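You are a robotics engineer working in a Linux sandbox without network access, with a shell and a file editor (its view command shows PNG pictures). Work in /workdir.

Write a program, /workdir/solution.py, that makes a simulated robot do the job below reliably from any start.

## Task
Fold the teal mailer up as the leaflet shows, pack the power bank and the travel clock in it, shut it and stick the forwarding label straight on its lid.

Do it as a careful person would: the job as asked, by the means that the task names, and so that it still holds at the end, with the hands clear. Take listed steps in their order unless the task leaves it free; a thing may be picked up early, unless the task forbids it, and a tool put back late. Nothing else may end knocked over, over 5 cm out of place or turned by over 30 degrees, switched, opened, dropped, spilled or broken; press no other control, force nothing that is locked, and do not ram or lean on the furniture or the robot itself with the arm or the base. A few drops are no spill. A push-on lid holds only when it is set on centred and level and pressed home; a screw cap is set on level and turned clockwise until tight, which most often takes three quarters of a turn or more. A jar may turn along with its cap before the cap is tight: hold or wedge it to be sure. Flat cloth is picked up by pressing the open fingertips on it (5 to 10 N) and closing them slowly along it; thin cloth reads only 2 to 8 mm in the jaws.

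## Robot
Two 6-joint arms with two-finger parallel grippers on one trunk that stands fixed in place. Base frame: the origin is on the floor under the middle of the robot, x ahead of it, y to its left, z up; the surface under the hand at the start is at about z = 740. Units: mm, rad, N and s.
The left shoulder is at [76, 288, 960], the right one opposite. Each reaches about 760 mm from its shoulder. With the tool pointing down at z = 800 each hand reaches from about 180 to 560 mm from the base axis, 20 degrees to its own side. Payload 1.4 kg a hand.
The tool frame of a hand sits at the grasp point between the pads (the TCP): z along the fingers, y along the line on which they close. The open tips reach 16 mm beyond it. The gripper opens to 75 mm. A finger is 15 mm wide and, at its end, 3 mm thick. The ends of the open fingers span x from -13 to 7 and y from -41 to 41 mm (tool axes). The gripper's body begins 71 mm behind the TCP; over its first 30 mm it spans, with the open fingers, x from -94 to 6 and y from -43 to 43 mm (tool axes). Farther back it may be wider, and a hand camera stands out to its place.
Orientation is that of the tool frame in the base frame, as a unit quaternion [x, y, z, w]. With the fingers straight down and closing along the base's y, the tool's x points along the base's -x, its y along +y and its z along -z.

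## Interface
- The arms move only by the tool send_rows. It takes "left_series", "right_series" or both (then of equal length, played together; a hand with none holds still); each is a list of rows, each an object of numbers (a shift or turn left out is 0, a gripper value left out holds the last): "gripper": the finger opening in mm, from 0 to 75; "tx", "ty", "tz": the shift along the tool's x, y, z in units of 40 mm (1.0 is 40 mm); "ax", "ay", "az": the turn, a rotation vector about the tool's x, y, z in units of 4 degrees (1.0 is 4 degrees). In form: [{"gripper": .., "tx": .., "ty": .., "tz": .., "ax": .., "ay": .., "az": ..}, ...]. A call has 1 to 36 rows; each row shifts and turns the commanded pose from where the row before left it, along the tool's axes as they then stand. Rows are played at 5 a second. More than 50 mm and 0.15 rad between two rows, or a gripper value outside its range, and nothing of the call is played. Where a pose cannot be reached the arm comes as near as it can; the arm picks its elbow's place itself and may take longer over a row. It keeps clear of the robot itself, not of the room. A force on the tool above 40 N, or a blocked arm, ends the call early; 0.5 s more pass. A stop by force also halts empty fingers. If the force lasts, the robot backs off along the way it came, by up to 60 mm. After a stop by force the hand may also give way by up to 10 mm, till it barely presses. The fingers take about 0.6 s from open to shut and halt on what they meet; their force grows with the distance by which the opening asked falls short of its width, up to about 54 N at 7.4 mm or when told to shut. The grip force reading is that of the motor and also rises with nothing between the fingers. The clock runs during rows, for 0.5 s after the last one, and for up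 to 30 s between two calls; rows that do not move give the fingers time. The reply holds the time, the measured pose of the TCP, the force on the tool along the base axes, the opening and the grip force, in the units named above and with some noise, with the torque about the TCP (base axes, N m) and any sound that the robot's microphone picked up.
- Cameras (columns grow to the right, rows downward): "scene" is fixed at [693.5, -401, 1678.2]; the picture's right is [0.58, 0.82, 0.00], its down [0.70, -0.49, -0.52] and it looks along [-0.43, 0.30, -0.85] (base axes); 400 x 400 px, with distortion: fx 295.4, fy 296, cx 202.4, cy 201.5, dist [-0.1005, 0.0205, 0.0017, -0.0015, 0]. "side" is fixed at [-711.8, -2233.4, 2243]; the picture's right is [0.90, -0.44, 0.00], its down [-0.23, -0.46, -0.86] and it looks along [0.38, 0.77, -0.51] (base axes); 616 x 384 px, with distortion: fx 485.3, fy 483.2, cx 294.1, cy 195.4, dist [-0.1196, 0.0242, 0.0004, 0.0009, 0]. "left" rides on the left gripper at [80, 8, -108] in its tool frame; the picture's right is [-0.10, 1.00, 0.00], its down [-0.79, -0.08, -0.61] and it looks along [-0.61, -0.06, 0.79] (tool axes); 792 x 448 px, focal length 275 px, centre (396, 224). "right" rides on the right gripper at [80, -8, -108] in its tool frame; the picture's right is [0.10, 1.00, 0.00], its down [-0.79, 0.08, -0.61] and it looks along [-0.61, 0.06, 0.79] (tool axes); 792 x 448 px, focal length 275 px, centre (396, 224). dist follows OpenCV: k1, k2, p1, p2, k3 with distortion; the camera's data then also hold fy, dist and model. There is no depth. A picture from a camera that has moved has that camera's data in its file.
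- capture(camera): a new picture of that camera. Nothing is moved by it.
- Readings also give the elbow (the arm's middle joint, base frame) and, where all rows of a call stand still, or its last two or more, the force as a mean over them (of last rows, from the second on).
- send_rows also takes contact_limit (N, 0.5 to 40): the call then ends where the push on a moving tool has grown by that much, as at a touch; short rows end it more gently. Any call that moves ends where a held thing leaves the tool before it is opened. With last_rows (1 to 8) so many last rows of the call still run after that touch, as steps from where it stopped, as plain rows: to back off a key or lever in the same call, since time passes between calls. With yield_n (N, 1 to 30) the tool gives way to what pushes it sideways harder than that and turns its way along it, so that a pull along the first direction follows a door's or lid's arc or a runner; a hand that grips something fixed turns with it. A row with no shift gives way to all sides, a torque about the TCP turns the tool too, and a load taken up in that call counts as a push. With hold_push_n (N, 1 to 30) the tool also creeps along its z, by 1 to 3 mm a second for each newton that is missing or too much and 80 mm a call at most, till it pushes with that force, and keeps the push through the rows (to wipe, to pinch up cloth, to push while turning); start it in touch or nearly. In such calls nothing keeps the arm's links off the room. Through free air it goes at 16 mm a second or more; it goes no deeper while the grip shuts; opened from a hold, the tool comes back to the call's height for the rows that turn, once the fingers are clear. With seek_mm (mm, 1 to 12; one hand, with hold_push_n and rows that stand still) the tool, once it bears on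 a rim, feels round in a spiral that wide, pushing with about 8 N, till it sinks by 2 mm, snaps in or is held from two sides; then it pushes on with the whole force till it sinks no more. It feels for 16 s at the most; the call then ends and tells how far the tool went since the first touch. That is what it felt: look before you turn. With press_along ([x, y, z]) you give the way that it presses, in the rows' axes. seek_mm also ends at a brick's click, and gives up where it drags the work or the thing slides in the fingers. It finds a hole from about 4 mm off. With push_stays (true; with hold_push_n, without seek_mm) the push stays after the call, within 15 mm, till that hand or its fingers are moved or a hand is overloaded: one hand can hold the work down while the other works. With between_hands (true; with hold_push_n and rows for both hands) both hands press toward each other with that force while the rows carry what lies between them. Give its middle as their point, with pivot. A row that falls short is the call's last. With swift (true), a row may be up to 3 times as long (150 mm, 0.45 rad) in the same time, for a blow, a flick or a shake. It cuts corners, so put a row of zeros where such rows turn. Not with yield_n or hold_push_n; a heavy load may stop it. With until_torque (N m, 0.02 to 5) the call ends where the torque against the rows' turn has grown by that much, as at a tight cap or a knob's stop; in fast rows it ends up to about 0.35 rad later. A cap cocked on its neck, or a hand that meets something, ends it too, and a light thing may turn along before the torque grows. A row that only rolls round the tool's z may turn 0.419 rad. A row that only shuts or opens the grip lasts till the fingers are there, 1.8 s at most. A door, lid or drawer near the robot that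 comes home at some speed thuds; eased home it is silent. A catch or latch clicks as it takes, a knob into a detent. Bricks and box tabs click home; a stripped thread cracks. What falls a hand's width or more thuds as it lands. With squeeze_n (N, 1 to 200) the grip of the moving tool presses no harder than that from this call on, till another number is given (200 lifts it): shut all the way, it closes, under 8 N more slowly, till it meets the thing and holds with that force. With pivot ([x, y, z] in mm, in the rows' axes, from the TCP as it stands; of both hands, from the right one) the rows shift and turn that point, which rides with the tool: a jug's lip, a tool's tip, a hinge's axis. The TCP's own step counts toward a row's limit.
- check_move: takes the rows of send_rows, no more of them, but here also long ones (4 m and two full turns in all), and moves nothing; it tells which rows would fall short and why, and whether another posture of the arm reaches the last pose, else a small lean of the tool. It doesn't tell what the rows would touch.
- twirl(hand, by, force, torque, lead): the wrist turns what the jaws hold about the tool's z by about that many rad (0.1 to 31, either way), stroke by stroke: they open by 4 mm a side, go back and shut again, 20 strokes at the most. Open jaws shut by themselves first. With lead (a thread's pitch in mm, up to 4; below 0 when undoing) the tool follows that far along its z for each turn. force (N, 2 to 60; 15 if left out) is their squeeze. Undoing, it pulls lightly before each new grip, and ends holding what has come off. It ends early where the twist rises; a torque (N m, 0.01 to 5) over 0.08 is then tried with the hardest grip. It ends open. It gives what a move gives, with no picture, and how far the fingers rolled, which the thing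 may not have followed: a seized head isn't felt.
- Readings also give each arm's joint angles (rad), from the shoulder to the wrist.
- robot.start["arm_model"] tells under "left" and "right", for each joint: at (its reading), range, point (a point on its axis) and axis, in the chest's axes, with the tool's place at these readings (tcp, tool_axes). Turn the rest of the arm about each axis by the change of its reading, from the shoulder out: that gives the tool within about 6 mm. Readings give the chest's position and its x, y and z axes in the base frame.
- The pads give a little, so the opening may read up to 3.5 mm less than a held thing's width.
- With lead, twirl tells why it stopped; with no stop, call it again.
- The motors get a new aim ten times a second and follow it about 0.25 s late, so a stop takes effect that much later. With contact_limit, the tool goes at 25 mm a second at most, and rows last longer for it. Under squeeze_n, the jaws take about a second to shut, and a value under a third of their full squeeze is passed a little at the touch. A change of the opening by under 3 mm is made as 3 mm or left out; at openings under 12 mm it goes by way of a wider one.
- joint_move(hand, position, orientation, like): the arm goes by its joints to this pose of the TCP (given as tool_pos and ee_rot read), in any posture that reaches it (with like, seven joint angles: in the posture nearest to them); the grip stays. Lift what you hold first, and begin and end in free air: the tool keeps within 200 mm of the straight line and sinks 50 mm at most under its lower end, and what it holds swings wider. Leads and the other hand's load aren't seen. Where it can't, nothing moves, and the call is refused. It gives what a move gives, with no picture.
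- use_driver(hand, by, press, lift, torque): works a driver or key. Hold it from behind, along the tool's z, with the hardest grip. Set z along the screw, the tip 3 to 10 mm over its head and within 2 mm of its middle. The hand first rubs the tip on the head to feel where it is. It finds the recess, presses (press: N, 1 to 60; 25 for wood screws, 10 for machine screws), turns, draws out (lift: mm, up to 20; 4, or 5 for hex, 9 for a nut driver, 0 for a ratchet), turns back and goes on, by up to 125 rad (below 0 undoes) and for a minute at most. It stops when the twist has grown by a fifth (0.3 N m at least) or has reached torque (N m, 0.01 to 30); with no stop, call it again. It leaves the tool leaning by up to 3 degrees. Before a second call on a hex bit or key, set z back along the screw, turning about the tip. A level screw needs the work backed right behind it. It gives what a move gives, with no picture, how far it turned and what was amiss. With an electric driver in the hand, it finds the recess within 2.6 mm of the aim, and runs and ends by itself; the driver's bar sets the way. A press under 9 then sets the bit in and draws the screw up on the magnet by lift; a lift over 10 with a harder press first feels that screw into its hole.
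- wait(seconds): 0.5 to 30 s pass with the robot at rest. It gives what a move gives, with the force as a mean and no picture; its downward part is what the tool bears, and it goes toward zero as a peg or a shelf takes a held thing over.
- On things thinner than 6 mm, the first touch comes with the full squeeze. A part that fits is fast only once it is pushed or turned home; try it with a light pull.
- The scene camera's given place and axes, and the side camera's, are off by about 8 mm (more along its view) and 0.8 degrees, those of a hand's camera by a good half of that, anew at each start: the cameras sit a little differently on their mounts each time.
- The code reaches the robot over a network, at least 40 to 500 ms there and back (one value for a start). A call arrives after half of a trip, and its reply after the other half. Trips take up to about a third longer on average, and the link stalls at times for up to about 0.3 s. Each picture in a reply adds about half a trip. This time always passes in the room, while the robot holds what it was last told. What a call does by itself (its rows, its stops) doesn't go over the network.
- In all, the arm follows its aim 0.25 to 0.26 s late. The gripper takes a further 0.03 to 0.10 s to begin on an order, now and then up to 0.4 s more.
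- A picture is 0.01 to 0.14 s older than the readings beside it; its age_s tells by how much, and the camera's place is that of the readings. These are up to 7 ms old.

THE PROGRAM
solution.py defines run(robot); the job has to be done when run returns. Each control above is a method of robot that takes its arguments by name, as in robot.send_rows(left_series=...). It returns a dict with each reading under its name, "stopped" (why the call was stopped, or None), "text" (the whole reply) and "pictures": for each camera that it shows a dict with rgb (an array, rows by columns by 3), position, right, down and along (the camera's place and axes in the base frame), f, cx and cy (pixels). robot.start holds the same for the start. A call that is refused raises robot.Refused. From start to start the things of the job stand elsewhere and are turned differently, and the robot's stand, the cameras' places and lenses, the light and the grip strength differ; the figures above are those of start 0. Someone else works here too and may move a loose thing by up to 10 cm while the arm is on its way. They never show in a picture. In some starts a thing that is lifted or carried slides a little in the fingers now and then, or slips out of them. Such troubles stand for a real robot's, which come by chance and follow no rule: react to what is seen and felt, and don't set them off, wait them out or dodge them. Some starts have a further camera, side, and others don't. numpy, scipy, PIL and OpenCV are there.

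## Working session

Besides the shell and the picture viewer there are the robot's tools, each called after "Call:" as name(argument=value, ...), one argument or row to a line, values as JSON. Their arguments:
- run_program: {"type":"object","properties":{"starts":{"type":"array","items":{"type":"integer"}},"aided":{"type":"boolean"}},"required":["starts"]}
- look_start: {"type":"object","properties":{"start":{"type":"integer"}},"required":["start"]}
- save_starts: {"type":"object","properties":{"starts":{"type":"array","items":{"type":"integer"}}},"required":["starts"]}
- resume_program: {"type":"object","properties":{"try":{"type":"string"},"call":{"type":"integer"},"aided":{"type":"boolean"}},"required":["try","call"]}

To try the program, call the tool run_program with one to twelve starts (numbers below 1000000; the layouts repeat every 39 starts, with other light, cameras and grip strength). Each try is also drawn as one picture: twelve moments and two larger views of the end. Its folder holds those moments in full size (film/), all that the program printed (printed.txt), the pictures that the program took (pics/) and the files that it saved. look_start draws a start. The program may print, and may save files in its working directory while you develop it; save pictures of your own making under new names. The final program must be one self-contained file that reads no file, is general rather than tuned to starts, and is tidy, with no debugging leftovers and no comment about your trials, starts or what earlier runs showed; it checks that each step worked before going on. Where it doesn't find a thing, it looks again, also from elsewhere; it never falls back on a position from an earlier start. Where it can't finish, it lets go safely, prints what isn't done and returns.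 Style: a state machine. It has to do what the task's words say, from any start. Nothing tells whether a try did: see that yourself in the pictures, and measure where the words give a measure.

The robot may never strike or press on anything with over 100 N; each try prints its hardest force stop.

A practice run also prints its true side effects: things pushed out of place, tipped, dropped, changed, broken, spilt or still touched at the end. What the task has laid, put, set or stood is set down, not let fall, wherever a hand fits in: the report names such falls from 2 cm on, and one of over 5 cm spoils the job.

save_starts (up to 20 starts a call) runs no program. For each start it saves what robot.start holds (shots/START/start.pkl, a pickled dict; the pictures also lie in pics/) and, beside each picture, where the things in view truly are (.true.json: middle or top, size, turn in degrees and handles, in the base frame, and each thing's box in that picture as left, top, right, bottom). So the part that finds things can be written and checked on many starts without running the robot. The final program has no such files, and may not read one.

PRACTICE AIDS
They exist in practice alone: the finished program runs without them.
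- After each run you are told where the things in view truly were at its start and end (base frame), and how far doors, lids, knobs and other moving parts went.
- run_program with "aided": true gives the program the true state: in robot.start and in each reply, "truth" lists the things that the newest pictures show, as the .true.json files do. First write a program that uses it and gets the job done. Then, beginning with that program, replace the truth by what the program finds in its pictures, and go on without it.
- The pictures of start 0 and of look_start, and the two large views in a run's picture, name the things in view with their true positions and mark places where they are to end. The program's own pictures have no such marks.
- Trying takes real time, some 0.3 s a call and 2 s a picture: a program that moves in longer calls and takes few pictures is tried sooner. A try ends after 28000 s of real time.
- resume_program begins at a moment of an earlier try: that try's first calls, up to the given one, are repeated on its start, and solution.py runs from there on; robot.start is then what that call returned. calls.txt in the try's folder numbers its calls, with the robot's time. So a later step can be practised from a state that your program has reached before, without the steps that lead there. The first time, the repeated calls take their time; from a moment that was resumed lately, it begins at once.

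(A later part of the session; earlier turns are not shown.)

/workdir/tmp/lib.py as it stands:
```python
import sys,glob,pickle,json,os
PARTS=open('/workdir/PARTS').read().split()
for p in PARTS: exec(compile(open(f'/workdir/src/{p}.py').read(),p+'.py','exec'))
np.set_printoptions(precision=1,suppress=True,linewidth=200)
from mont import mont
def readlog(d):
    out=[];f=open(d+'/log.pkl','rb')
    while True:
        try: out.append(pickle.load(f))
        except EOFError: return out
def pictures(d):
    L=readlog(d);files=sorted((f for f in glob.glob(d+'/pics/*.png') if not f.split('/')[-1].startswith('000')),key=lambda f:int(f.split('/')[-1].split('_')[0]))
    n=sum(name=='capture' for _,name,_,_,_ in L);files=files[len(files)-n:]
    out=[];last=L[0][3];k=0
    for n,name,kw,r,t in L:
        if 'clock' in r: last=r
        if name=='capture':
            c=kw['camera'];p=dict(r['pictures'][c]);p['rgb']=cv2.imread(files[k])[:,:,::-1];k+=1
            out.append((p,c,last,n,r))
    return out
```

```bash
cd /workdir; cat src/edges.py src/estimate.py src/motion.py
```

```text
# ---------------------------------------------------------------- pictures

class View:
    """A picture with its lens, and the colour measures that tell card, table and gripper apart."""

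    def __init__(self, picture):
        self.rgb = np.asarray(picture['rgb'])[..., :3]
        self.focal = np.array([picture['f'], picture.get('fy', picture['f'])], float)
        self.centre = np.array([picture['cx'], picture['cy']], float) - 0.5
        axes = np.array([picture['right'], picture['down'], picture['along']], float).T
        self.stated = frame(orthonormal(axes), picture['position'])
        if 'dist' in picture:
            K = np.array([[self.focal[0], 0, self.centre[0]], [0, self.focal[1], self.centre[1]], [0, 0, 1]])
            self.rgb = cv2.undistort(np.ascontiguousarray(self.rgb), K, np.array(picture['dist'], float))
        smooth = cv2.GaussianBlur(self.rgb.astype(np.float32), (0, 0), 0.7)
        r, g, b = smooth[..., 0], smooth[..., 1], smooth[..., 2]
        self.teal = (g - r) / (g + r + 20)
        self.wood = (r - b) / (r + b + 40)
        self.red, self.green = r.copy(), g.copy()
        self.size = np.array(self.rgb.shape[1::-1])

    def project(self, points):
        """Pixels of points given in the camera's frame."""
        return points[..., :2] / np.maximum(points[..., 2:], 1.0) * self.focal + self.centre

    def rays(self, pixels):
        flat = (np.asarray(pixels, float) - self.centre) / self.focal
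        return np.concatenate([flat, np.ones_like(flat[..., :1])], -1)

    def inside(self, pixels, margin=3):
        return ((pixels >= margin) & (pixels < self.size - margin)).all(-1)


def sample(image, pixels):
    """Values of an image at a two-dimensional array of pixels."""
    pixels = np.clip(pixels, -1e4, 1e4).astype(np.float32)
    return cv2.remap(image, pixels[..., 0], pixels[..., 1], cv2.INTER_LINEAR, borderMode=cv2.BORDER_REPLICATE)


def peaks(strength, offsets):
    """Place and height of each row's highest peak, to a fraction of a step."""
    rows = np.arange(len(strength))
    k = np.clip(strength.argmax(1), 1, strength.shape[1] - 2)
    a, b, c = strength[rows, k - 1], strength[rows, k], strength[rows, k + 1]
    shift = np.clip(0.5 * (a - c) / np.minimum(a - 2 * b + c, -1e-6), -1, 1)
    return offsets[k] + shift * (offsets[1] - offsets[0]), b


def fingertip_pixels(views):
    """The two open fingertips in a hand's pictures: the only things that stay dark in all of them."""
    liveliness = [2.0 * v.rgb.max(-1) - v.rgb.min(-1) for v in views]
    image = cv2.GaussianBlur(np.percentile(liveliness, 70, axis=0).astype(np.float32), (0, 0), 0.6)
    image = cv2.resize(image[140:260, 270:522], None, fx=4, fy=4, interpolation=cv2.INTER_LINEAR)
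    tips = []
    for start in (0, 504):
        half = image[:, start:start + 504]
        dark, bright = np.percentile(half[-60:], 10), np.median(half[:160])
        count, labels, stats, _ = cv2.connectedComponentsWithStats((half < (dark + bright) / 2).astype(np.uint8))
        if count < 2:
            return None
        rows, columns = np.nonzero(labels == 1 + stats[1:, cv2.CC_STAT_AREA].argmax())
        cap = rows < rows.min() + 8
        tips.append(((columns[cap].mean() + start + 0.5) / 4 + 269.5, rows.min() / 4 + 139.5))
    return np.array(tips)


# ---------------------------------------------------------------- what is believed about arms and mailer

TIP = np.array([6.0, 39.2, 15.0])


class Shot:
    """A hand camera's picture with the motor angles at which it was taken."""

    def __init__(self, hand, view, q, load, lean, slack=1.0):
        self.hand, self.view, self.q, self.load, self.lean, self.slack = hand, view, q, load, lean, slack
        self.camera = None


class Edges:
    """Places in one picture at which edges of the card were found."""

    def __init__(self, shot, points, owner, normal, found, weight, sought):
        self.shot, self.points, self.owner, self.normal = shot, points, owner, normal
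        self.found, self.weight, self.sought = found, weight, sought
        self.miss = np.zeros(len(points))


class Belief:
    """One Gaussian over both arms' error terms, the mailer's place and its crease angles."""
    ARM = {'left': slice(0, ArmModel.SIZE), 'right': slice(ArmModel.SIZE, 2 * ArmModel.SIZE)}
    PLACE = slice(2 * ArmModel.SIZE, 2 * ArmModel.SIZE + 6)
    SHAPE = slice(PLACE.stop, PLACE.stop + BLANK.count)
    SIZE = SHAPE.stop
    WOBBLE = np.array([0.7, 0.7, 0.7, 0.2, 0.2, 0.2])

    def __init__(self, models):
        self.models = models
        self.mean = np.r_[ArmModel.MEAN, ArmModel.MEAN, 400, 0, TABLE_Z + CARD / 2, 0, 0, -90, np.zeros(BLANK.count)]
        self.cov = np.diag(np.r_[ArmModel.SPREAD, ArmModel.SPREAD, 30, 30, 0.05, 0.02, 0.02, 8,
                                 np.full(BLANK.count, 0.02)] ** 2)

    def box(self, mean=None):
        place = (self.mean if mean is None else mean)[self.PLACE]
        return frame(rot_z(place[5]) @ rot_exp(np.radians([place[3], place[4], 0])), place[:3])

    @property
    def shape(self):
        return self.mean[self.SHAPE]

    def angle(self, name):
        return self.shape[BLANK.index[name]]

    def doubt(self, name):
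        i = self.SHAPE.start + BLANK.index[name]
        return np.sqrt(self.cov[i, i])

    def reset(self, i, value, spread):
        self.cov[i, :] = self.cov[:, i] = 0
        self.cov[i, i], self.mean[i] = spread ** 2, value

    def expect(self, name, angle, spread):
        self.reset(self.SHAPE.start + BLANK.index[name], angle, spread)

    def put(self, x, y, yaw, shift, twist):
        for k, value, spread in ((0, x, shift), (1, y, shift), (5, yaw, twist)):
            self.reset(self.PLACE.start + k, value, spread)

    def loosen(self, shift, twist):
        for k, spread in ((0, shift), (1, shift), (5, twist)):
            self.cov[self.PLACE.start + k, self.PLACE.start + k] += spread ** 2

    def publish(self):
        for hand in HANDS:
            self.models[hand].terms = self.mean[self.ARM[hand]].copy()

    def see_fingertips(self, hand, view, pixels):
        """Fix the camera's place on the hand from where it sees the open fingertips."""
        model, part = self.models[hand], self.ARM[hand]
        tips = np.array([TIP * (1, -1, 1), TIP])

        def pixels_at(terms):
            return view.project(apply(inverse(model.true_mount(terms)), tips)).ravel()
        mean = self.mean.copy()
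        for _ in range(4):
            now = pixels_at(mean[part])
            H = np.zeros((4, self.SIZE))
            for k in range(24, 30):
                H[:, part.start + k] = (pixels_at(mean[part] + 0.01 * np.eye(ArmModel.SIZE)[k]) - now) / 0.01
            gain = self.cov @ H.T @ np.linalg.inv(H @ self.cov @ H.T + 0.3 ** 2 * np.eye(4))
            mean = self.mean + gain @ (pixels.ravel() - now + H @ (mean - self.mean))
        if np.abs(pixels_at(mean[part]) - pixels.ravel()).max() > 1.5:
            return False
        self.mean, self.cov = mean, self.cov - gain @ H @ self.cov
        self.publish()
        return True

    def camera(self, shot, mean, wobble):
        C, J = self.models[shot.hand].camera(mean[self.ARM[shot.hand]], shot.q, shot.load, shot.lean)
        return frame(rot_exp(np.radians(wobble[3:])) @ C[:3, :3], C[:3, 3] + wobble[:3]), J

    def find_edges(self, shot, C, mean, reach):
        """Seek the card's outline across each edge that the camera should see, within reach pixels."""
        view, frames = shot.view, BLANK.frames(mean[self.SHAPE])
        to_camera = inverse(C) @ self.box(mean)
        eye = inverse(to_camera)[:3, 3]
        R, t = frames[BLANK.owner, :3, :3], frames[BLANK.owner, :3, 3]
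        middle, along, outward = (np.einsum('nij,nj->ni', R, v) for v in (BLANK.edge, BLANK.along, BLANK.outward))
        middle, face = middle + t, R[:, :, 2]
        sight = middle - eye
        distance = np.linalg.norm(sight, axis=1)
        across = cross(along, sight)
        across /= np.linalg.norm(across, axis=1)[:, None] + 1e-9
        across *= np.where((across * outward).sum(1) < 0, -1, 1)[:, None]
        lift = np.sign((across * face).sum(1)) * CARD / 2
        rim = middle + lift[:, None] * face
        seen = apply(to_camera, rim)
        pixels = view.project(seen)
        keep = (seen[:, 2] > 20) & view.inside(pixels, 6) & (np.abs((along * sight).sum(1)) < 0.97 * distance)
        step = (distance / view.focal[0])[:, None] * across
        hits = BLANK.cast(frames, eye, middle - 0.5 * outward)
        keep &= ~(hits < 1 - 4.0 / distance).any(0)
        for pixels_out in (2.0, 5.0):
            keep &= ~np.isfinite(BLANK.cast(frames, eye, rim + pixels_out * step)).any(0)
        chosen = np.flatnonzero(keep)
        if len(chosen) < 5:
            return None
        pixels = pixels[chosen]
        tangent = view.project(apply(to_camera, (rim + along)[chosen])) - pixels
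        normal = np.c_[tangent[:, 1], -tangent[:, 0]] / (np.linalg.norm(tangent, axis=1)[:, None] + 1e-9)
        normal *= np.sign(((view.project(apply(to_camera, (rim + step)[chosen])) - pixels) * normal).sum(1))[:, None]
        offsets = np.arange(-reach - 4, reach + 4.01, 0.5)
        line = pixels[:, None] + offsets[None, :, None] * normal[:, None]
        teal, wood, red = sample(view.teal, line), sample(view.wood, line), sample(view.red, line)
        rise = (red[:, 9:-7] - red[:, 7:-9]) * ((teal[:, :-16] > 0.12) & (wood[:, 16:] > 0.08))
        offsets = offsets[8:-8]
        shift, height = peaks(rise * np.exp(-(offsets / reach) ** 2 / 4), offsets)
        good = height > 4
        points = BLANK.edge[chosen] + lift[chosen, None] * (0, 0, 1)
        return Edges(shot, points[good], BLANK.owner[chosen][good], normal[good],
                     (pixels + shift[:, None] * normal)[good], np.ones(good.sum()), len(chosen))

    def linearise(self, edges, C, camera_jacobian, mean):
        """Pixel misses of the found edges, and their change with the state and with the picture's wobble."""
        view, box = edges.shot.view, self.box(mean)
        frames = box @ BLANK.frames(mean[self.SHAPE])
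        world = np.einsum('nij,nj->ni', frames[edges.owner, :3, :3], edges.points) + frames[edges.owner, :3, 3]
        seen = apply(inverse(C), world)
        seen[:, 2] = np.maximum(seen[:, 2], 5.0)
        edges.miss = ((edges.found - view.project(seen)) * edges.normal).sum(1)
        scaled = edges.normal * view.focal / seen[:, 2:]
        pull = np.c_[scaled, -(scaled * seen[:, :2]).sum(1) / seen[:, 2]] @ C[:3, :3].T
        by_camera = -np.c_[pull, cross(world - C[:3, 3], pull)]
        J = np.zeros((len(world), self.SIZE))
        J[:, self.ARM[edges.shot.hand]] = by_camera @ camera_jacobian
        box_axes = np.c_[box[:3, :2], (0, 0, 1)]
        J[:, self.PLACE] = np.c_[pull, np.radians(cross(world - box[:3, 3], pull) @ box_axes)]
        axes = np.einsum('kij,kj->ki', frames[:, :3, :3], BLANK.axis)
        pivots = np.einsum('kij,kj->ki', frames[:, :3, :3], BLANK.pivot) + frames[:, :3, 3]
        swing = cross(world, pull) @ axes.T - pull @ cross(axes, pivots).T
        J[:, self.SHAPE] = np.radians(swing) * BLANK.carries[:, edges.owner].T
        J[:, self.SHAPE.start] = 0
        return J, by_camera * np.r_[1, 1, 1, np.radians([1, 1, 1])]

    def fit(self, shots, reaches=(14, 9, 6, 4, 3), start=None):
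        """Fit the pictures. Gives the mean, covariance and edges; the belief itself is left as it is."""
        size = self.SIZE + 6 * len(shots)
        prior = np.r_[self.mean, np.zeros(size - self.SIZE)]
        knowledge = np.zeros((size, size))
        knowledge[:self.SIZE, :self.SIZE] = np.linalg.inv(self.cov)
        wobbles = [slice(self.SIZE + 6 * i, self.SIZE + 6 * i + 6) for i in range(len(shots))]
        for shot, part in zip(shots, wobbles):
            knowledge[part, part] = np.diag((shot.slack * self.WOBBLE) ** -2)
        x = prior.copy()
        if start is not None:
            x[:self.SIZE] = start
        for reach in reaches:
            found = [self.find_edges(shot, self.camera(shot, x, x[part])[0], x, reach)
                     for shot, part in zip(shots, wobbles)]
            for _ in range(3):
                H, g = knowledge.copy(), knowledge @ (prior - x)
                for shot, part, edges in zip(shots, wobbles, found):
                    shot.camera, camera_jacobian = self.camera(shot, x, x[part])
                    if edges is None or not len(edges.points):
                        continue
                    J = np.zeros((len(edges.points), size))
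                    J[:, :self.SIZE], J[:, part] = self.linearise(edges, shot.camera, camera_jacobian, x)
                    noise = 0.3 * reach
                    weight = edges.weight / noise ** 2 / (1 + (edges.miss / noise) ** 2)
                    H += J.T @ (J * weight[:, None])
                    g += J.T @ (edges.miss * weight)
                x = x + np.linalg.solve(H, g)
        return x[:self.SIZE], np.linalg.inv(H)[:self.SIZE, :self.SIZE], [e for e in found if e is not None]

    def adopt(self, mean, cov):
        self.mean, self.cov = mean.copy(), (cov + cov.T) / 2
        self.publish()


# ---------------------------------------------------------------- moving the arms

TIP_END = np.array([0.0, 0.0, 16.0])
WIDE = 75.0


class Arm:
    """One arm: its readings, the pose last commanded, and commands that make up for the joints' friction."""
    FRICTION = np.radians([0.33, 1.1, 0.65, 0.45, 0.62, 0.45])

    def __init__(self, hand, start):
        self.hand = hand
        chest = frame(orthonormal(np.array(start['chest axes']).T), start['chest position'])
        self.chain = Chain(start['arm_model'][hand], chest, SIDE[hand])
        self.model = ArmModel(self.chain)
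        self.read(start)
        self.resync()
        self.opening = min(self.width, WIDE)

    def read(self, reply):
        self.stated = frame(Rotation.from_quat(reply[self.hand + '_ee_rot']).as_matrix(), reply[self.hand + '_tool_pos'])
        self.q = self.chain.refine(self.stated, np.array(reply[self.hand + '_joint angles'])[JOINTS])
        self.width = reply[self.hand + '_grip_width']
        self.force = np.array(reply[self.hand + '_contact_force'])

    def resync(self):
        self.command, self.q_command = self.stated.copy(), self.q.copy()

    @property
    def lean(self):
        """Which way each joint is being urged, from -1 to 1."""
        return np.clip((self.q_command - self.q) / self.FRICTION, -1, 1)

    @property
    def tool(self):
        return self.model.links(self.q, self.lean)[0]

    @property
    def balls(self):
        """The arm where it is, and where the robot takes its command to put it."""
        return np.array([Bulk.centres(links, self.width)
                         for links in (self.model.links(self.q), self.chain.forward(self.q_command))])

    def joint_path(self, frames):
        path, margin = self.model.solve(frames)
        if margin.min() < -4:
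            raise Setback(f'the {self.hand} arm cannot reach that far')
        return path

    def commands(self, path, forces=None, point=TIP_END):
        """Commands that lead each joint by its friction along a path, and bear with forces at a tool point."""
        lead, last, out = self.lean * self.FRICTION, self.q, []
        for q in path:
            lead = np.clip(lead + 12 * (q - last), -self.FRICTION, self.FRICTION)
            out.append(q + lead)
            last = q
        return np.array(out) + (0 if forces is None else self.model.strain(path, forces, point))

    def even(self, commands, openings):
        """Commands with their openings, and steps put in wherever one would be too long for a row."""
        commands = np.clip(commands, *(self.chain.limits + (0.004, -0.004)).T)
        openings = np.broadcast_to(self.opening if openings is None else openings, len(commands))
        joints = np.r_[[self.q_command], commands]
        frames, out = self.chain.forward(joints)[0], []
        for i, opening in enumerate(openings):
            distance, angle = apart(frames[i], frames[i + 1])
            count = int(np.ceil(max(distance / 44, angle / 7.6, 1e-6)))
            out += [(q, opening) for q in np.linspace(joints[i], joints[i + 1], count + 1)[1:]]
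        return out

    def rows(self, steps):
        rows = []
        for q, opening in steps:
            T = self.chain.forward(q)[0]
            step = inverse(self.command) @ T
            values = np.r_[step[:3, 3] / 40, np.degrees(rot_log(step[:3, :3])) / 4]
            rows.append(dict(zip(('tx', 'ty', 'tz', 'ax', 'ay', 'az'), map(float, values))))
            if opening != self.opening:
                rows[-1]['gripper'] = self.opening = float(np.clip(opening, 0, WIDE))
            self.command, self.q_command = T, q
        return rows


class Rig:
    """Both arms and the robot that plays their rows."""

    def __init__(self, robot):
        self.robot, self.heard, self.slips = robot, '', 0
        self.arms = {hand: Arm(hand, robot.start) for hand in HANDS}

    def play(self, moves, rest=0, **options):
        """Play commands and openings, given per hand. A stop is a setback unless a contact limit asks for one."""
        steps = {hand: self.arms[hand].even(*move) for hand, move in moves.items()}
        length = max(map(len, steps.values())) + rest
        steps = {hand: some + [some[-1]] * (length - len(some)) for hand, some in steps.items()}
        for first in range(0, length, 36):
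            series = {hand + '_series': self.arms[hand].rows(some[first:first + 36]) for hand, some in steps.items()}
            reply = self.robot.send_rows(**series, **options)
            self.heard += ''.join(line for line in reply['text'].splitlines() if 'heard' in line)
            for arm in self.arms.values():
                arm.read(reply)
            if not reply['stopped'] and 'short by' not in reply['text']:
                continue
            left = {hand: ([arm.q_command], None) for hand, arm in self.arms.items()}
            for arm in self.arms.values():
                arm.resync()
            slip = re.search(r'row (\d+).*left the tool', reply['text'])
            if slip:
                self.slips += 1
                first = min(first + int(slip[1]), length - 1)
                left.update({hand: tuple(zip(*some[first:])) for hand, some in steps.items()})
                return self.play(left, **options)
            if 'contact_limit' in options:
                return False
            raise Setback(f"a move ended early: {reply['stopped'] or 'it fell short'}")
        return True

    def along(self, hand, goals, openings=None, forces=None, point=TIP_END, step=15.0, angle=5.0):
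        """Commands and openings for a path through goals; openings and forces are given at the goals."""
        arm = self.arms[hand]
        goals = np.reshape(goals, (-1, 4, 4))
        pieces = [densify(a, [b], step, angle, point) for a, b in zip([arm.tool, *goals], goals)]
        ends = np.cumsum([len(piece) for piece in pieces]) - 1
        rows = np.arange(ends[-1] + 1)
        if openings is not None:
            openings = np.interp(rows, ends, np.broadcast_to(openings, len(goals)))
        if forces is not None:
            forces = np.array([np.interp(rows, ends, part) for part in np.broadcast_to(forces, (len(goals), 3)).T]).T
        return arm.commands(arm.joint_path(np.concatenate(pieces)), forces, point), openings

    def move(self, hand, goals, openings=None, forces=None, point=TIP_END, step=15.0, angle=5.0, **options):
        return self.play({hand: self.along(hand, goals, openings, forces, point, step, angle)}, **options)

    def grip(self, hand, opening, rest=2, **options):
        """Work the fingers alone. Gives the width that they come to."""
        arm = self.arms[hand]
        self.play({hand: ([arm.q_command], opening)}, rest, **options)
        return arm.width

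    def settle(self, hand, goal, point=TIP_END, tolerance=1.2):
        """Work off what the soft joints leave between the tool and its goal."""
        arm = self.arms[hand]
        for _ in range(3):
            if apart(arm.tool, goal, point)[0] < tolerance:
                break
            error = arm.joint_path(goal) - arm.q
            urge, need = arm.q_command - arm.q, np.sign(error) * arm.FRICTION
            slipping = np.sign(error) * (urge - need) > -0.3 * arm.FRICTION
            urge = np.where(np.abs(error) > np.radians(0.08), np.where(slipping, urge, need) + error, urge)
            self.play({hand: ([arm.q + urge], None)}, rest=2)

    def shot(self, hand, slack=1.0):
        arm = self.arms[hand]
        view = View(self.robot.capture(camera=hand)['pictures'][hand])
        q = arm.chain.refine(view.stated @ inverse(arm.model.mount), arm.q)
        return Shot(hand, view, q, arm.model.load(q), arm.lean, slack)
```

```bash
cd /workdir; cat src/plan.py; cat src/dev.py
```

```text
# ---------------------------------------------------------------- choosing strokes and routes

class Leg:
    """Part of a stroke: tool poses in the box frame, with the opening, push and mailer's shape at each."""

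    def __init__(self, poses, opening, shape, point=TIP_END, touches=(), press=0.0, way=-UP):
        self.poses, self.point = poses, np.reshape(point, (-1, 3))[0]
        count = poses.shape[:-2]
        self.openings, self.shape = np.broadcast_to(opening, count), shape
        self.touches = np.isin(BLANK.names, touches)
        self.forces = np.broadcast_to(press, count)[..., None] * way


class Family:
    """A kind of stroke: a function that gives its cost and named legs, and the values to try for its arguments."""

    def __init__(self, build, **values):
        self.build, self.names = build, list(values)
        self.rows = np.array(list(itertools.product(*values.values())), float)

    def poses(self, shape):
        cost, legs = self.build(shape, **{name: self.rows[:, [i]] for i, name in enumerate(self.names)})
        poses = [np.broadcast_to(leg.poses, (len(self.rows),) + leg.poses.shape[-3:]) for leg in legs.values()]
        return np.broadcast_to(cost, (len(self.rows), 1))[:, 0], np.concatenate(poses, 1)


class Stroke:
    """One member of a family, for one hand."""

    def __init__(self, family, row, hand, shape):
        self.family, self.hand = family, hand
        self.values = dict(zip(family.names, family.rows[row, :, None]))
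        self.margin, self.balls = 0.0, None
        self.reshape(shape)

    def reshape(self, shape):
        cost, self.legs = self.family.build(shape, **self.values)
        self.cost = float(np.sum(cost))

    @property
    def score(self):
        return min(self.margin, Planner.AMPLE) - self.cost


class Planner:
    """Knows what is in the way, and finds strokes and routes that keep clear of it."""
    AMPLE, BERTH, APART = 14.0, 28.0, 14.0

    def __init__(self, arms, belief):
        self.arms, self.belief = arms, belief
        self.blocks = {'stand': STAND}
        self.random = np.random.default_rng(0)

    def room_gaps(self, balls, ignore=()):
        gaps = balls[..., 2] - TABLE_Z
        for name, block in self.blocks.items():
            if name not in ignore:
                gaps = np.minimum(gaps, np.where(np.arange(len(Bulk.RADII)) < Bulk.LOWER, block.gaps(balls), np.inf))
        return gaps - Bulk.RADII

    def rate(self, stroke, box, ignore=()):
        """The least room that a stroke has, to things (mm) or to the joints' limits (degrees)."""
        arm, margins, swept = self.arms[stroke.hand], [], []
        for leg in stroke.legs.values():
            q, spare = arm.model.solve(box @ leg.poses, exact=False)
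            urged = q + arm.model.strain(q, rotate(box[:3, :3], leg.forces), leg.point)
            balls, commanded = (Bulk.centres(links, leg.openings) for links in (arm.model.links(q), arm.chain.forward(urged)))
            card = BLANK.gaps(box @ BLANK.frames(leg.shape), balls) - Bulk.RADII
            card[:, leg.touches, :Bulk.FINGERS] = np.inf
            gaps = np.minimum(card.min(1), self.room_gaps(balls, ignore)) + Bulk.AT_WORK
            margins += [spare.min(), arm.model.spare(urged).min() + 4, gaps.min(), self.body_gap(commanded).min(),
                        50 - np.degrees(np.abs(np.diff(q, axis=0)).max(initial=0))]
            swept.append([balls, commanded])
        stroke.margin, stroke.balls = min(margins), np.concatenate(swept, 1)

    @staticmethod
    def body_gap(commanded):
        """The room left before the robot would refuse a command as too near its own stand."""
        return (STAND.gaps(commanded) - Bulk.RADII)[..., :Bulk.LOWER].min(-1) - 12

    def strokes(self, families, box, shape, hands=HANDS, count=1, limit=150, ignore=(), least=0):
        """The best strokes of some families, the best first."""
        promising = []
        for family in families:
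            cost, poses = family.poses(shape)
            for hand in hands:
                spare = self.arms[hand].model.solve(box @ poses, exact=False)[1].min(1)
                bound = np.minimum(spare, self.AMPLE) - cost
                promising += [(bound[row], family, row, hand) for row in np.flatnonzero(spare > 0)]
        promising.sort(key=lambda entry: -entry[0])
        found = []
        for bound, family, row, hand in promising[:limit]:
            if len(found) >= count and found[count - 1].score >= bound:
                break
            stroke = Stroke(family, row, hand, shape)
            self.rate(stroke, box, ignore)
            if stroke.margin > least:
                found = sorted(found + [stroke], key=lambda s: -s.score)
        return found[:count]

    def pair(self, works, holds, box, shape):
        """The best stroke for one hand together with a hold for the other, and their score."""
        best = None, None, -np.inf
        for hand in HANDS:
            workers = self.strokes(works, box, shape, [hand], count=10)
            if not workers:
                continue
            shapes = np.concatenate([np.reshape(leg.shape, (-1, BLANK.count)) for leg in workers[0].legs.values()])
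            panels = box @ BLANK.frames(shapes)
            for hold in self.strokes(holds, box, shape, [OTHER[hand]], count=60):
                pressed = hold.balls[:, -1]
                card = BLANK.gaps(panels, pressed[0]) - Bulk.RADII + Bulk.AT_WORK
                card[:, hold.legs['press'].touches, :Bulk.FINGERS] = np.inf
                for work in workers:
                    margin, cost = min(work.margin, hold.margin, card.min(), self.AMPLE), work.cost + hold.cost
                    if margin > 0 and margin - cost > best[2]:
                        margin = min(margin, min(map(np.min, map(Bulk.between, pressed, work.balls))) - self.APART)
                        if margin > 0 and margin - cost > best[2]:
                            best = work, hold, margin - cost
        return best

    def twins(self, families, box, shape):
        """The best strokes that two hands can make at once, one of each family, and their score."""
        best = None, None, -np.inf
        for hand in HANDS:
            firsts = self.strokes(families[:1], box, shape, [hand], count=4)
            for second in self.strokes(families[1:], box, shape, [OTHER[hand]], count=4) if firsts else ():
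                for first in firsts:
                    gap = min(map(np.min, map(Bulk.between, first.balls, second.balls))) - self.APART
                    margin = min(first.margin, second.margin, gap, self.AMPLE)
                    if margin > 0 and margin - first.cost - second.cost > best[2]:
                        best = first, second, margin - first.cost - second.cost
        return best

    def route(self, hand, goal, opening):
        """Joint angles by way of which the hand gets to a frame, clear of everything."""
        arm, others = self.arms[hand], self.arms[OTHER[hand]].balls
        panels = self.belief.box() @ BLANK.frames(self.belief.shape)

        def gaps(q):
            balls, commanded = (Bulk.centres(links, opening) for links in (arm.model.links(q), arm.chain.forward(q)))
            card = BLANK.gaps(panels, balls).min(-2) - Bulk.RADII
            arms = np.minimum(Bulk.between(balls, others[0]), Bulk.between(commanded, others[1]))
            return np.minimum(np.min([card, self.room_gaps(balls), arms], (0, -1)), self.body_gap(commanded) + 12)

        def length(a, b):
            return np.linalg.norm((a - b) * (400, 400, 330, 230, 180, 110), axis=-1)
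        ends = np.array([arm.q, arm.joint_path(goal)])
        end_gaps = gaps(ends)

        def clear(q):
            allowed = np.min([gap + 0.2 * length(q, end) for gap, end in zip(end_gaps, ends)], 0)
            return gaps(q) > np.minimum(self.BERTH, allowed) - 3
        backed = [frame(None, up * UP) @ T @ frame(None, -back * UP) for T in (arm.tool, goal)
                  for back, up in ((40, 0), (90, 0), (0, 40), (0, 90), (60, 60), (30, 150))]
        backed, spare = arm.model.solve(np.array(backed), exact=False)
        about = ends[0] + self.random.uniform(-0.2, 1.2, (90, 1)) * (ends[1] - ends[0])
        about += self.random.normal((0, -0.25, 0, -0.1, 0, 0), (0.3, 0.3, 0.25, 0.4, 0.3, 0.4), (90, 6))
        nodes = np.r_[backed[spare > 0], np.clip(about, *(arm.chain.limits + (0.15, -0.15)).T)]
        nodes = np.r_[ends, nodes[clear(nodes)]]
        costs, checked = length(nodes[:, None], nodes) + 40, set()
        for _ in range(400):
            before = csgraph.dijkstra(csr_matrix(costs), indices=1, return_predecessors=True)[1]
            if before[0] < 0:
                break
            way = [0]
            while way[-1] != 1:
                way.append(before[way[-1]])
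            for a, b in zip(way, way[1:]):
                if (a, b) not in checked and not clear(np.linspace(nodes[a], nodes[b], int(costs[a, b] / 14))).all():
                    costs[a, b] = costs[b, a] = 0
                    break
                checked.add((a, b))
            else:
                return self.paced(nodes[way], length)
        raise Setback(f'the {hand} hand has no free way')

    @staticmethod
    def paced(corners, length):
        """Rows along straight lines of joint angles, slow at the corners."""
        rows = []
        for a, b in zip(corners, corners[1:]):
            t = np.linspace(0, 1, int(length(a, b) / 32) + 3)[1:, None]
            rows.append(a + (b - a) * (t - 0.7 * np.sin(2 * np.pi * t) / (2 * np.pi)))
        return np.concatenate(rows)


import pickle, time, sys, os, warnings
warnings.filterwarnings('ignore', category=RuntimeWarning)
np.set_printoptions(precision=1, suppress=True, linewidth=200)
DEV = open('dev.txt', 'w')

class Log:
    def __init__(s, robot):
        s.robot = robot; s.start = robot.start; s.Refused = robot.Refused; s.n = 0; s.truth = {}
        s.f = open('log.pkl', 'wb'); s.dump('start', {}, robot.start)
    def dump(s, name, kw, r):
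        r = dict(r); r['pictures'] = {c: {k: v for k, v in p.items() if k != 'rgb'} for c, p in r.get('pictures', {}).items()}
        s.now = {t['name']: t for t in r.get('truth', [])}; s.truth.update(s.now)
        pickle.dump((s.n, name, kw, r, time.time()), s.f); s.f.flush()
        for l in r.get('text', '').split('\n'):
            if 'short' in l or 'stopped' in l or 'sound' in l or 'hear' in l or 'click' in l: print('   !!', s.n, l, file=DEV, flush=True)
    def __getattr__(s, name):
        def call(**kw):
            s.n += 1
            r = getattr(s.robot, name)(**kw); s.dump(name, kw, r); return r
        return call

SHORT = {'teal mailer ' + k: v for k, v in {'front wall': 'front', 'back wall': 'back', 'lid': 'lid', 'tuck flap': 'tuck', **{f'{a} {b}': c + d for a, d in (('left', 'L'), ('right', 'R')) for b, c in (('front ear', 'front_ear'), ('back ear', 'back_ear'), ('lid wing', 'wing'), ('outer wall', 'outer'), ('wall top', 'top'), ('inner wall', 'inner'))}}.items()}
def true_angles(log): return {SHORT[n]: t['now'] for n, t in log.now.items() if n in SHORT}
HOME = {'left': [230, 330, 960], 'right': [230, -330, 960]}


class Lab:
    def __init__(s, robot, resume=None):
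        s.robot = Log(robot)
        st = pickle.load(open(resume, 'rb')) if resume else None
        if st: s.robot.start = st['start']; s.robot.n = st['n']
        s.first = {k: v for k, v in s.robot.start.items() if k != 'pictures'}
        s.rig = Rig(s.robot); s.arms = s.rig.arms
        s.belief = Belief({h: s.arms[h].model for h in HANDS}); s.planner = Planner(s.arms, s.belief); s.extra = {}
        if st:
            s.belief.adopt(st['mean'], st['cov']); s.robot.truth.update(st['truth']); s.extra = st.get('extra', {})
            for h in HANDS: s.arms[h].__dict__.update(st['arms'][h])
        s.place_things()

    def place_things(s):
        for n in ('power bank', 'travel clock', 'forwarding label'):
            t = s.robot.truth.get(n)
            if t and n == 'forwarding label': s.planner.blocks['feeder'] = Block(frame(rot_z(t['yaw'] + 90), t['centre']) @ frame(None, (36, 0, -37)), (72, 61, 39))
            elif t and np.hypot(*(np.array(t['centre'])[:2] - s.robot.truth['teal mailer']['centre'][:2])) > 80: s.planner.blocks[n] = Block(frame(rot_z(t['yaw']), t['centre']), np.array(t['size']) / 2)

    def say(s, *a):
        print(s.robot.n, *a, file=DEV, flush=True)

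    def save(s, name):
        arms = {h: {k: v for k, v in a.__dict__.items() if k not in ('chain', 'model')} for h, a in s.arms.items()}
        pickle.dump(dict(start=s.first, n=s.robot.n, mean=s.belief.mean, cov=s.belief.cov, arms=arms, truth=s.robot.truth, extra=s.extra), open(f'ck_{name}.pkl', 'wb'))
        s.say('checkpoint', name)

    def tip(s, hand, point=TIP_END):
        return apply(inverse(s.belief.box()) @ s.arms[hand].tool, point)

    def state(s, tag='', hand=None, cams=()):
        for c in cams: s.robot.capture(camera=c)
        m = s.robot.now.get('teal mailer', {})
        s.say(tag, *([f'tip {s.tip(hand)} w {s.arms[hand].width} F {s.arms[hand].force}'] if hand else []), '|', m.get('centre'), m.get('yaw'), m.get('tilt'),
              ' '.join(f'{k}={v:.0f}' for k, v in sorted(true_angles(s.robot).items()) if abs(v) > 5.5).replace('ront', '').replace('ack', '').replace('_ear', 'e').replace('uter', '').replace('nner', '').replace('top', 't'))

    def travel(s, hand, goal, opening=None):
        arm = s.arms[hand]
        path = s.planner.route(hand, goal, max(arm.width, opening or 0))
        s.rig.play({hand: (arm.commands(path), opening)}, rest=2)

    def home(s, *hands):
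        for h in hands or HANDS: s.travel(h, frame(DOWN, HOME[h]), WIDE)

    def leg(s, stroke, name, part=slice(None), openings=None, **kw):
        leg, box = stroke.legs[name], s.belief.box()
        return s.rig.move(stroke.hand, box @ leg.poses[part], leg.openings[part] if openings is None else openings, rotate(box[:3, :3], leg.forces[part]), leg.point, **kw)

    def look(s, hand, shift=0, twist=0, true_shape=True, reaches=(20, 14, 9, 6, 4, 3)):
        shot = s.rig.shot(hand)
        if true_shape:
            for k, v in true_angles(s.robot).items(): s.belief.expect(k, v, 1.0)
        s.belief.loosen(shift, twist)
        mean, cov, ed = s.belief.fit([shot], reaches); s.belief.adopt(mean, cov)
        s.say('look', hand, *([len(ed[0].miss), ed[0].sought, np.median(abs(ed[0].miss)).round(2)] if ed else []), s.belief.mean[s.belief.PLACE], 'true', s.robot.truth['teal mailer']['centre'], s.robot.truth['teal mailer']['yaw'])

    def true_shape(s, cam='scene'):
        s.robot.capture(camera=cam)
        for k, v in true_angles(s.robot).items(): s.belief.expect(k, v, 1.0)

    def calibrate(s, count=6):
        m = s.robot.truth['teal mailer']; c = np.array(m['centre']); rng = np.random.default_rng(2)
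        s.belief.put(c[0], c[1], m['yaw'], 15, 3)
        s.home()
        shots = {h: [] for h in HANDS}
        for h in HANDS:
            arm, sg = s.arms[h], SIDE[h]
            while len(shots[h]) < count:
                p = c + [rng.uniform(-130, 100), sg*rng.uniform(-40, 200), 0]; p[2] = rng.uniform(800, 900)
                R = rot_z(-sg*rng.uniform(-40, 110)) @ rot_y(rng.uniform(-30, 25)) @ rot_x(rng.uniform(-35, 35)) @ DOWN
                cam = p + R @ [80, 0, -108]; v = R @ unit([-.45, 0, .89])
                hit = cam + v*(740-cam[2])/v[2]
                if v[2] > -0.4 or np.linalg.norm(hit-c) > 130 or p[0] < 280 or (p[2] < 860 and p[1] > 170): continue
                if arm.model.solve(frame(R, p))[1] < 8: continue
                s.travel(h, frame(R, p), WIDE); s.rig.grip(h, WIDE); shots[h].append(s.rig.shot(h))
            s.home(h)
            s.say(h, 'tips', s.belief.see_fingertips(h, shots[h][0].view, fingertip_pixels([x.view for x in shots[h]])))
        for i in range(count):
            for h in HANDS:
                mean, cov, ed = s.belief.fit([shots[h][i]], (30, 20, 14, 9, 6, 4, 3) if i < 3 else (9, 6, 4, 3)); s.belief.adopt(mean, cov)
        s.say('calibrated', s.belief.mean[s.belief.PLACE])

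    def choose(s, *families, **kw):
        t = time.time(); found = s.planner.strokes(families, s.belief.box(), s.belief.shape, **kw)
        if not found: raise Setback('no stroke')
        s.say('chose', found[0].hand, {k: round(float(v[0])) for k, v in found[0].values.items()}, 'margin', round(found[0].margin), f'{time.time() - t:.1f}s')
        return found[0]

    def pair(s, works, holds):
        t = time.time(); w, h, score = s.planner.pair(works, holds, s.belief.box(), s.belief.shape)
        if w is None: raise Setback('no pair')
        s.say('pair', w.hand, {k: round(float(v[0])) for k, v in w.values.items()}, round(w.margin), 'hold', {k: round(float(v[0])) for k, v in h.values.items()}, round(h.margin), 'score', round(score), f'{time.time() - t:.1f}s')
        return w, h

    def hold(s, st):
        near = st.legs['near']; s.travel(st.hand, s.belief.box() @ near.poses[0], near.openings[0])
        s.leg(st, 'near', part=slice(1, 2), rest=1); s.leg(st, 'press', rest=1)

    def unhold(s, st):
        leg, box = st.legs['press'], s.belief.box()
        s.rig.move(st.hand, box @ np.r_[leg.poses[::-1], st.legs['near'].poses[::-1]], None, np.r_[leg.forces[::-1], np.zeros((2, 3))], leg.point)

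    def probe(s, tag, st, name):
        leg = next(iter(st.legs.values())); arm = s.arms[st.hand]; s.robot.capture(camera=s.extra.get('cam', st.hand))
        K = s.belief.box() @ BLANK.crease(name, s.belief.shape); p = apply(inverse(K) @ arm.tool, leg.point)
        s.state(f'{tag} tip {p} r {np.hypot(p[0], p[2]):.0f} a {np.degrees(np.arctan2(p[2], p[0])):.0f} w {arm.width} F {K[:3, :3].T @ arm.force}')

    def pinch(L, name, roll, leans, alongs, push=14, squeeze=8, gap=5, hands=HANDS):
        st = L.choose(Family(pinch_stroke(name, push, None, gap, 0.15), side=(1, -1), lean=leans, roll=[roll], along=alongs), hands=hands); h = st.hand; arm = L.arms[h]
        side = st.values['side'][0]; lean = st.values['lean'][0]; K = BLANK.crease(name, L.belief.shape)
        def tips(): return ' '.join(str(apply(inverse(L.belief.box() @ K) @ arm.tool, fingertip(lean, s * side * arm.width / 2))) for s in (-1, 1))
        def state(tag, cams=()): L.state(f'{tag} {tips()} w {arm.width} F {(L.belief.box() @ K)[:3, :3].T @ arm.force}', cams=cams)
        near = st.legs['near']; L.travel(h, L.belief.box() @ near.poses[0], WIDE); L.look(h, 1, .3)
        L.leg(st, 'near', part=slice(1, 2), rest=2); L.rig.settle(h, L.belief.box() @ near.poses[1], near.point)
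        L.leg(st, 'press', rest=2)
        L.leg(st, 'shut', openings=54, squeeze_n=squeeze, rest=3); state('shut')
        try:
            L.leg(st, 'roll', part=slice(0, 3), openings=54, angle=7); state('top', [h])
            L.leg(st, 'roll', part=slice(3, 5), openings=54, angle=7); state('back', [h])
            L.leg(st, 'open', rest=2)
        except Setback as e: L.say(e); L.rig.grip(h, WIDE)
        L.leg(st, 'leave', squeeze_n=200); L.look(h, 2, .5); state('done')
        return h

    def bite(L, w, name):
        near = w.legs['near']; L.travel(w.hand, L.belief.box() @ near.poses[0], near.openings[0]); L.look(w.hand, 2, .5); w.reshape(L.belief.shape); near = w.legs['near']
        L.leg(w, 'near', part=slice(1, 2), rest=2); L.rig.settle(w.hand, L.belief.box() @ near.poses[1], near.point)
        L.leg(w, 'in', step=6, rest=1); L.probe('in', w, name)
        L.leg(w, 'shut', rest=3); L.probe('shut', w, name)

    def sync(L, hand):
        """place from truth, refined by a look"""
        L.true_shape(); m = L.robot.truth['teal mailer']; off = L.extra.setdefault('off', np.zeros(3))
        if L.robot.now: L.belief.put(m['centre'][0] + off[0], m['centre'][1] + off[1], m['yaw'] + off[2], 4, 1.5)
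        L.look(hand)

    def fold(L, w, name, iron=True):
        L.leg(w, 'over', step=10); L.probe('over', w, name)
        if iron:
            L.leg(w, 'iron', rest=3); L.probe('iron', w, name)
            for _ in range(3): L.robot.wait(seconds=5); L.probe('dwell', w, name)
        L.leg(w, 'back', step=8, rest=2); L.probe('back', w, name)
        L.rig.grip(w.hand, 36); L.leg(w, 'leave'); L.belief.expect(name, 88, 3); L.sync(w.hand); L.state('folded')

    def poke(L, w, name):
        near = w.legs['near']; L.travel(w.hand, L.belief.box() @ near.poses[0], 0); L.look(w.hand, 2, .5); w.reshape(L.belief.shape); near = w.legs['near']
        L.leg(w, 'near', part=slice(1, 2), rest=2); L.rig.settle(w.hand, L.belief.box() @ near.poses[1], near.point)
        L.leg(w, 'over', part=slice(0, 7), step=8); L.follow(w, 'over', name, part=slice(7, 9))
        L.leg(w, 'back', step=8)
        L.leg(w, 'leave'); L.belief.expect(name, 84, 3); L.look(w.hand, 2, .5); L.state('poked')

    def follow(L, w, name, tag, offset=None, tolerance=4, most=22, part=slice(None)):
        leg, box, arm = w.legs[name], L.belief.box(), L.arms[w.hand]; offset = np.zeros(3) if offset is None else offset
        for pose, opening, force in list(zip(box @ leg.poses, leg.openings, rotate(box[:3, :3], leg.forces)))[part]:
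            for _ in range(3):
                L.rig.move(w.hand, frame(None, offset) @ pose, opening, force, leg.point, step=8)
                error = apply(pose, leg.point) - apply(arm.tool, leg.point)
                offset = offset + 0.8 * error; offset *= min(1, most / np.linalg.norm(offset))
                if np.linalg.norm(error) < tolerance: break
            L.probe(f'{name} e {box[:3, :3].T @ error} o {box[:3, :3].T @ offset}', w, tag)
        return offset

    def nudge(L, w):
        near = w.legs['near']; L.travel(w.hand, L.belief.box() @ near.poses[0], 0); L.leg(w, 'near', part=slice(1, 2)); L.leg(w, 'push', step=8, rest=2); L.state('pushed', cams=['scene'])
        L.leg(w, 'leave', step=6); L.belief.expect('back', 87, 2); L.true_shape(); L.state('nudged')

    def tilt(L, s, deg):
        p = np.array([-s * FLOOR_X, 0, 0]); h = L.extra['holder']
        goal = L.belief.box() @ placed(rot_y(-s * deg), p, p) @ L.extra['grip']
        L.rig.move(h, goal, step=6, angle=3, rest=2); L.rig.settle(h, goal); L.state('tilted', h, ['scene'])

    def drag(L, w, x, y, yaw):
        """carry the box by the flap just bitten"""
        p = L.belief.mean[L.belief.PLACE]; a = p[[0, 1, 5]].copy(); b = np.array([x, y, a[2] + wrap(yaw - a[2])]); grip = w.legs['shut'].poses[-1]; goals = []
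        for t in np.linspace(0, 1, 7)[1:]:
            p[[0, 1, 5]] = a + t * (b - a); goals.append(L.belief.box() @ grip)
        L.rig.move(w.hand, goals, step=12, angle=4, rest=2); L.rig.settle(w.hand, goals[-1]); L.state('dragged', w.hand, ['scene'])

    def clamp(L, st):
        near = st.legs['near']; h = st.hand; L.travel(h, L.belief.box() @ near.poses[0], near.openings[0]); L.look(h, 2, .5); st.reshape(L.belief.shape); near = st.legs['near']
        L.leg(st, 'near', part=slice(1, 2), rest=1); L.leg(st, 'in', rest=2); L.rig.settle(h, L.belief.box() @ st.legs['in'].poses[-1])
        L.rig.grip(h, 0, rest=3); L.extra['grip'] = inverse(L.belief.box()) @ L.arms[h].tool; L.extra['holder'] = h; L.state('clamped', h, [h])

    def shift(L, x=None, y=None, yaw=None, lift=0, press=0):
        h = L.extra['holder']; p = L.belief.mean[L.belief.PLACE]
        if x is not None: p[0], p[1], p[5] = x, y, yaw
        i = L.belief.PLACE.start
        for k, v, sp in ((2, 741.4 + lift, 4 if lift else .05), (3, 0, 3 if lift else .02), (4, 0, 3 if lift else .02)): L.belief.reset(i + k, v, sp)
        goal = L.belief.box() @ L.extra['grip']
        L.rig.move(h, goal, step=12, angle=4, rest=2)
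        if press: L.rig.move(h, [goal] * 3, forces=np.array([.4, .8, 1])[:, None] * press * -UP, rest=2)
        else: L.rig.settle(h, goal)
        L.state('shifted', h, ['scene'])

    def upright(L, deg, press=7):
        K = BLANK.crease('front', L.belief.shape); d = deg - L.belief.angle('front')
        L.extra['grip'] = K @ frame(rot_y(-d)) @ inverse(K) @ L.extra['grip']; L.belief.expect('front', deg, 1)
        L.rig.move(L.extra['holder'], L.belief.box() @ L.extra['grip'], forces=-press * UP, angle=3, rest=2); L.state('upright', L.extra['holder'], ['scene'])

    def unclamp(L):
        h = L.extra['holder']; L.rig.move(h, L.belief.box() @ L.extra['grip'], rest=1); L.rig.grip(h, 30); L.rig.move(h, L.arms[h].tool @ frame(None, (0, 0, -65))); L.sync(h)

    def carry(L, x, y, yaw, hands=HANDS, keep=False, sides=(1, -1), alongs=(-40, 0, 40), leans=(-15, 0, 15, 30)):
        fam = Family(clamp_stroke('front'), side=sides, lean=leans, along=alongs); target = frame(rot_z(yaw), (x, y, 741.4)); best = None
        for st in L.planner.strokes([fam], L.belief.box(), L.belief.shape, hands, count=20):
            a = st.score; L.planner.rate(st, target)
            if best is None or min(a, st.score) > best[0]: best = min(a, st.score), st
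        L.say('carry', best[1].hand, best[1].values, best[0]); L.clamp(best[1]); L.shift(x, y, yaw)
        if not keep: L.unclamp()
        return best[1].hand


def run(robot):
    import traceback
    try: trial(robot)
    except Exception: print(''.join(l for l in traceback.format_exc().splitlines(True) if not l.strip().startswith(('~', '^')))[-900:], file=DEV, flush=True)


def watch(L, h, target, distance=190, tries=400):
    """put a hand's camera where it sees target"""
    arm = L.arms[h]; rng = np.random.default_rng(1); best = []
    for _ in range(tries):
        d = unit(rot_z(rng.uniform(0, 360)) @ rot_y(rng.uniform(15, 50)) @ X); up = rot_exp(d * rng.uniform(-3.1, 3.1)) @ UP
        C = frame(np.c_[unit(cross(d, up)), cross(d, unit(cross(d, up))), d] @ rot_x(-18), target - distance * rng.uniform(1, 1.5) * d)
        T = C @ inverse(arm.model.mount); q, spare = arm.model.solve(T)
        if spare < 5: continue
        balls = Bulk.centres(arm.model.links(q), WIDE)
        gap = min(L.planner.room_gaps(balls).min(), Bulk.between(balls, L.arms[OTHER[h]].balls).min() - 30, (BLANK.gaps(L.belief.box() @ BLANK.frames(L.belief.shape), balls).min(0) - Bulk.RADII).min())
        if gap > 20: best.append((np.linalg.norm(C[:3, 3] - target), T))
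    L.travel(h, min(best, key=lambda b: b[0])[1], WIDE)
```

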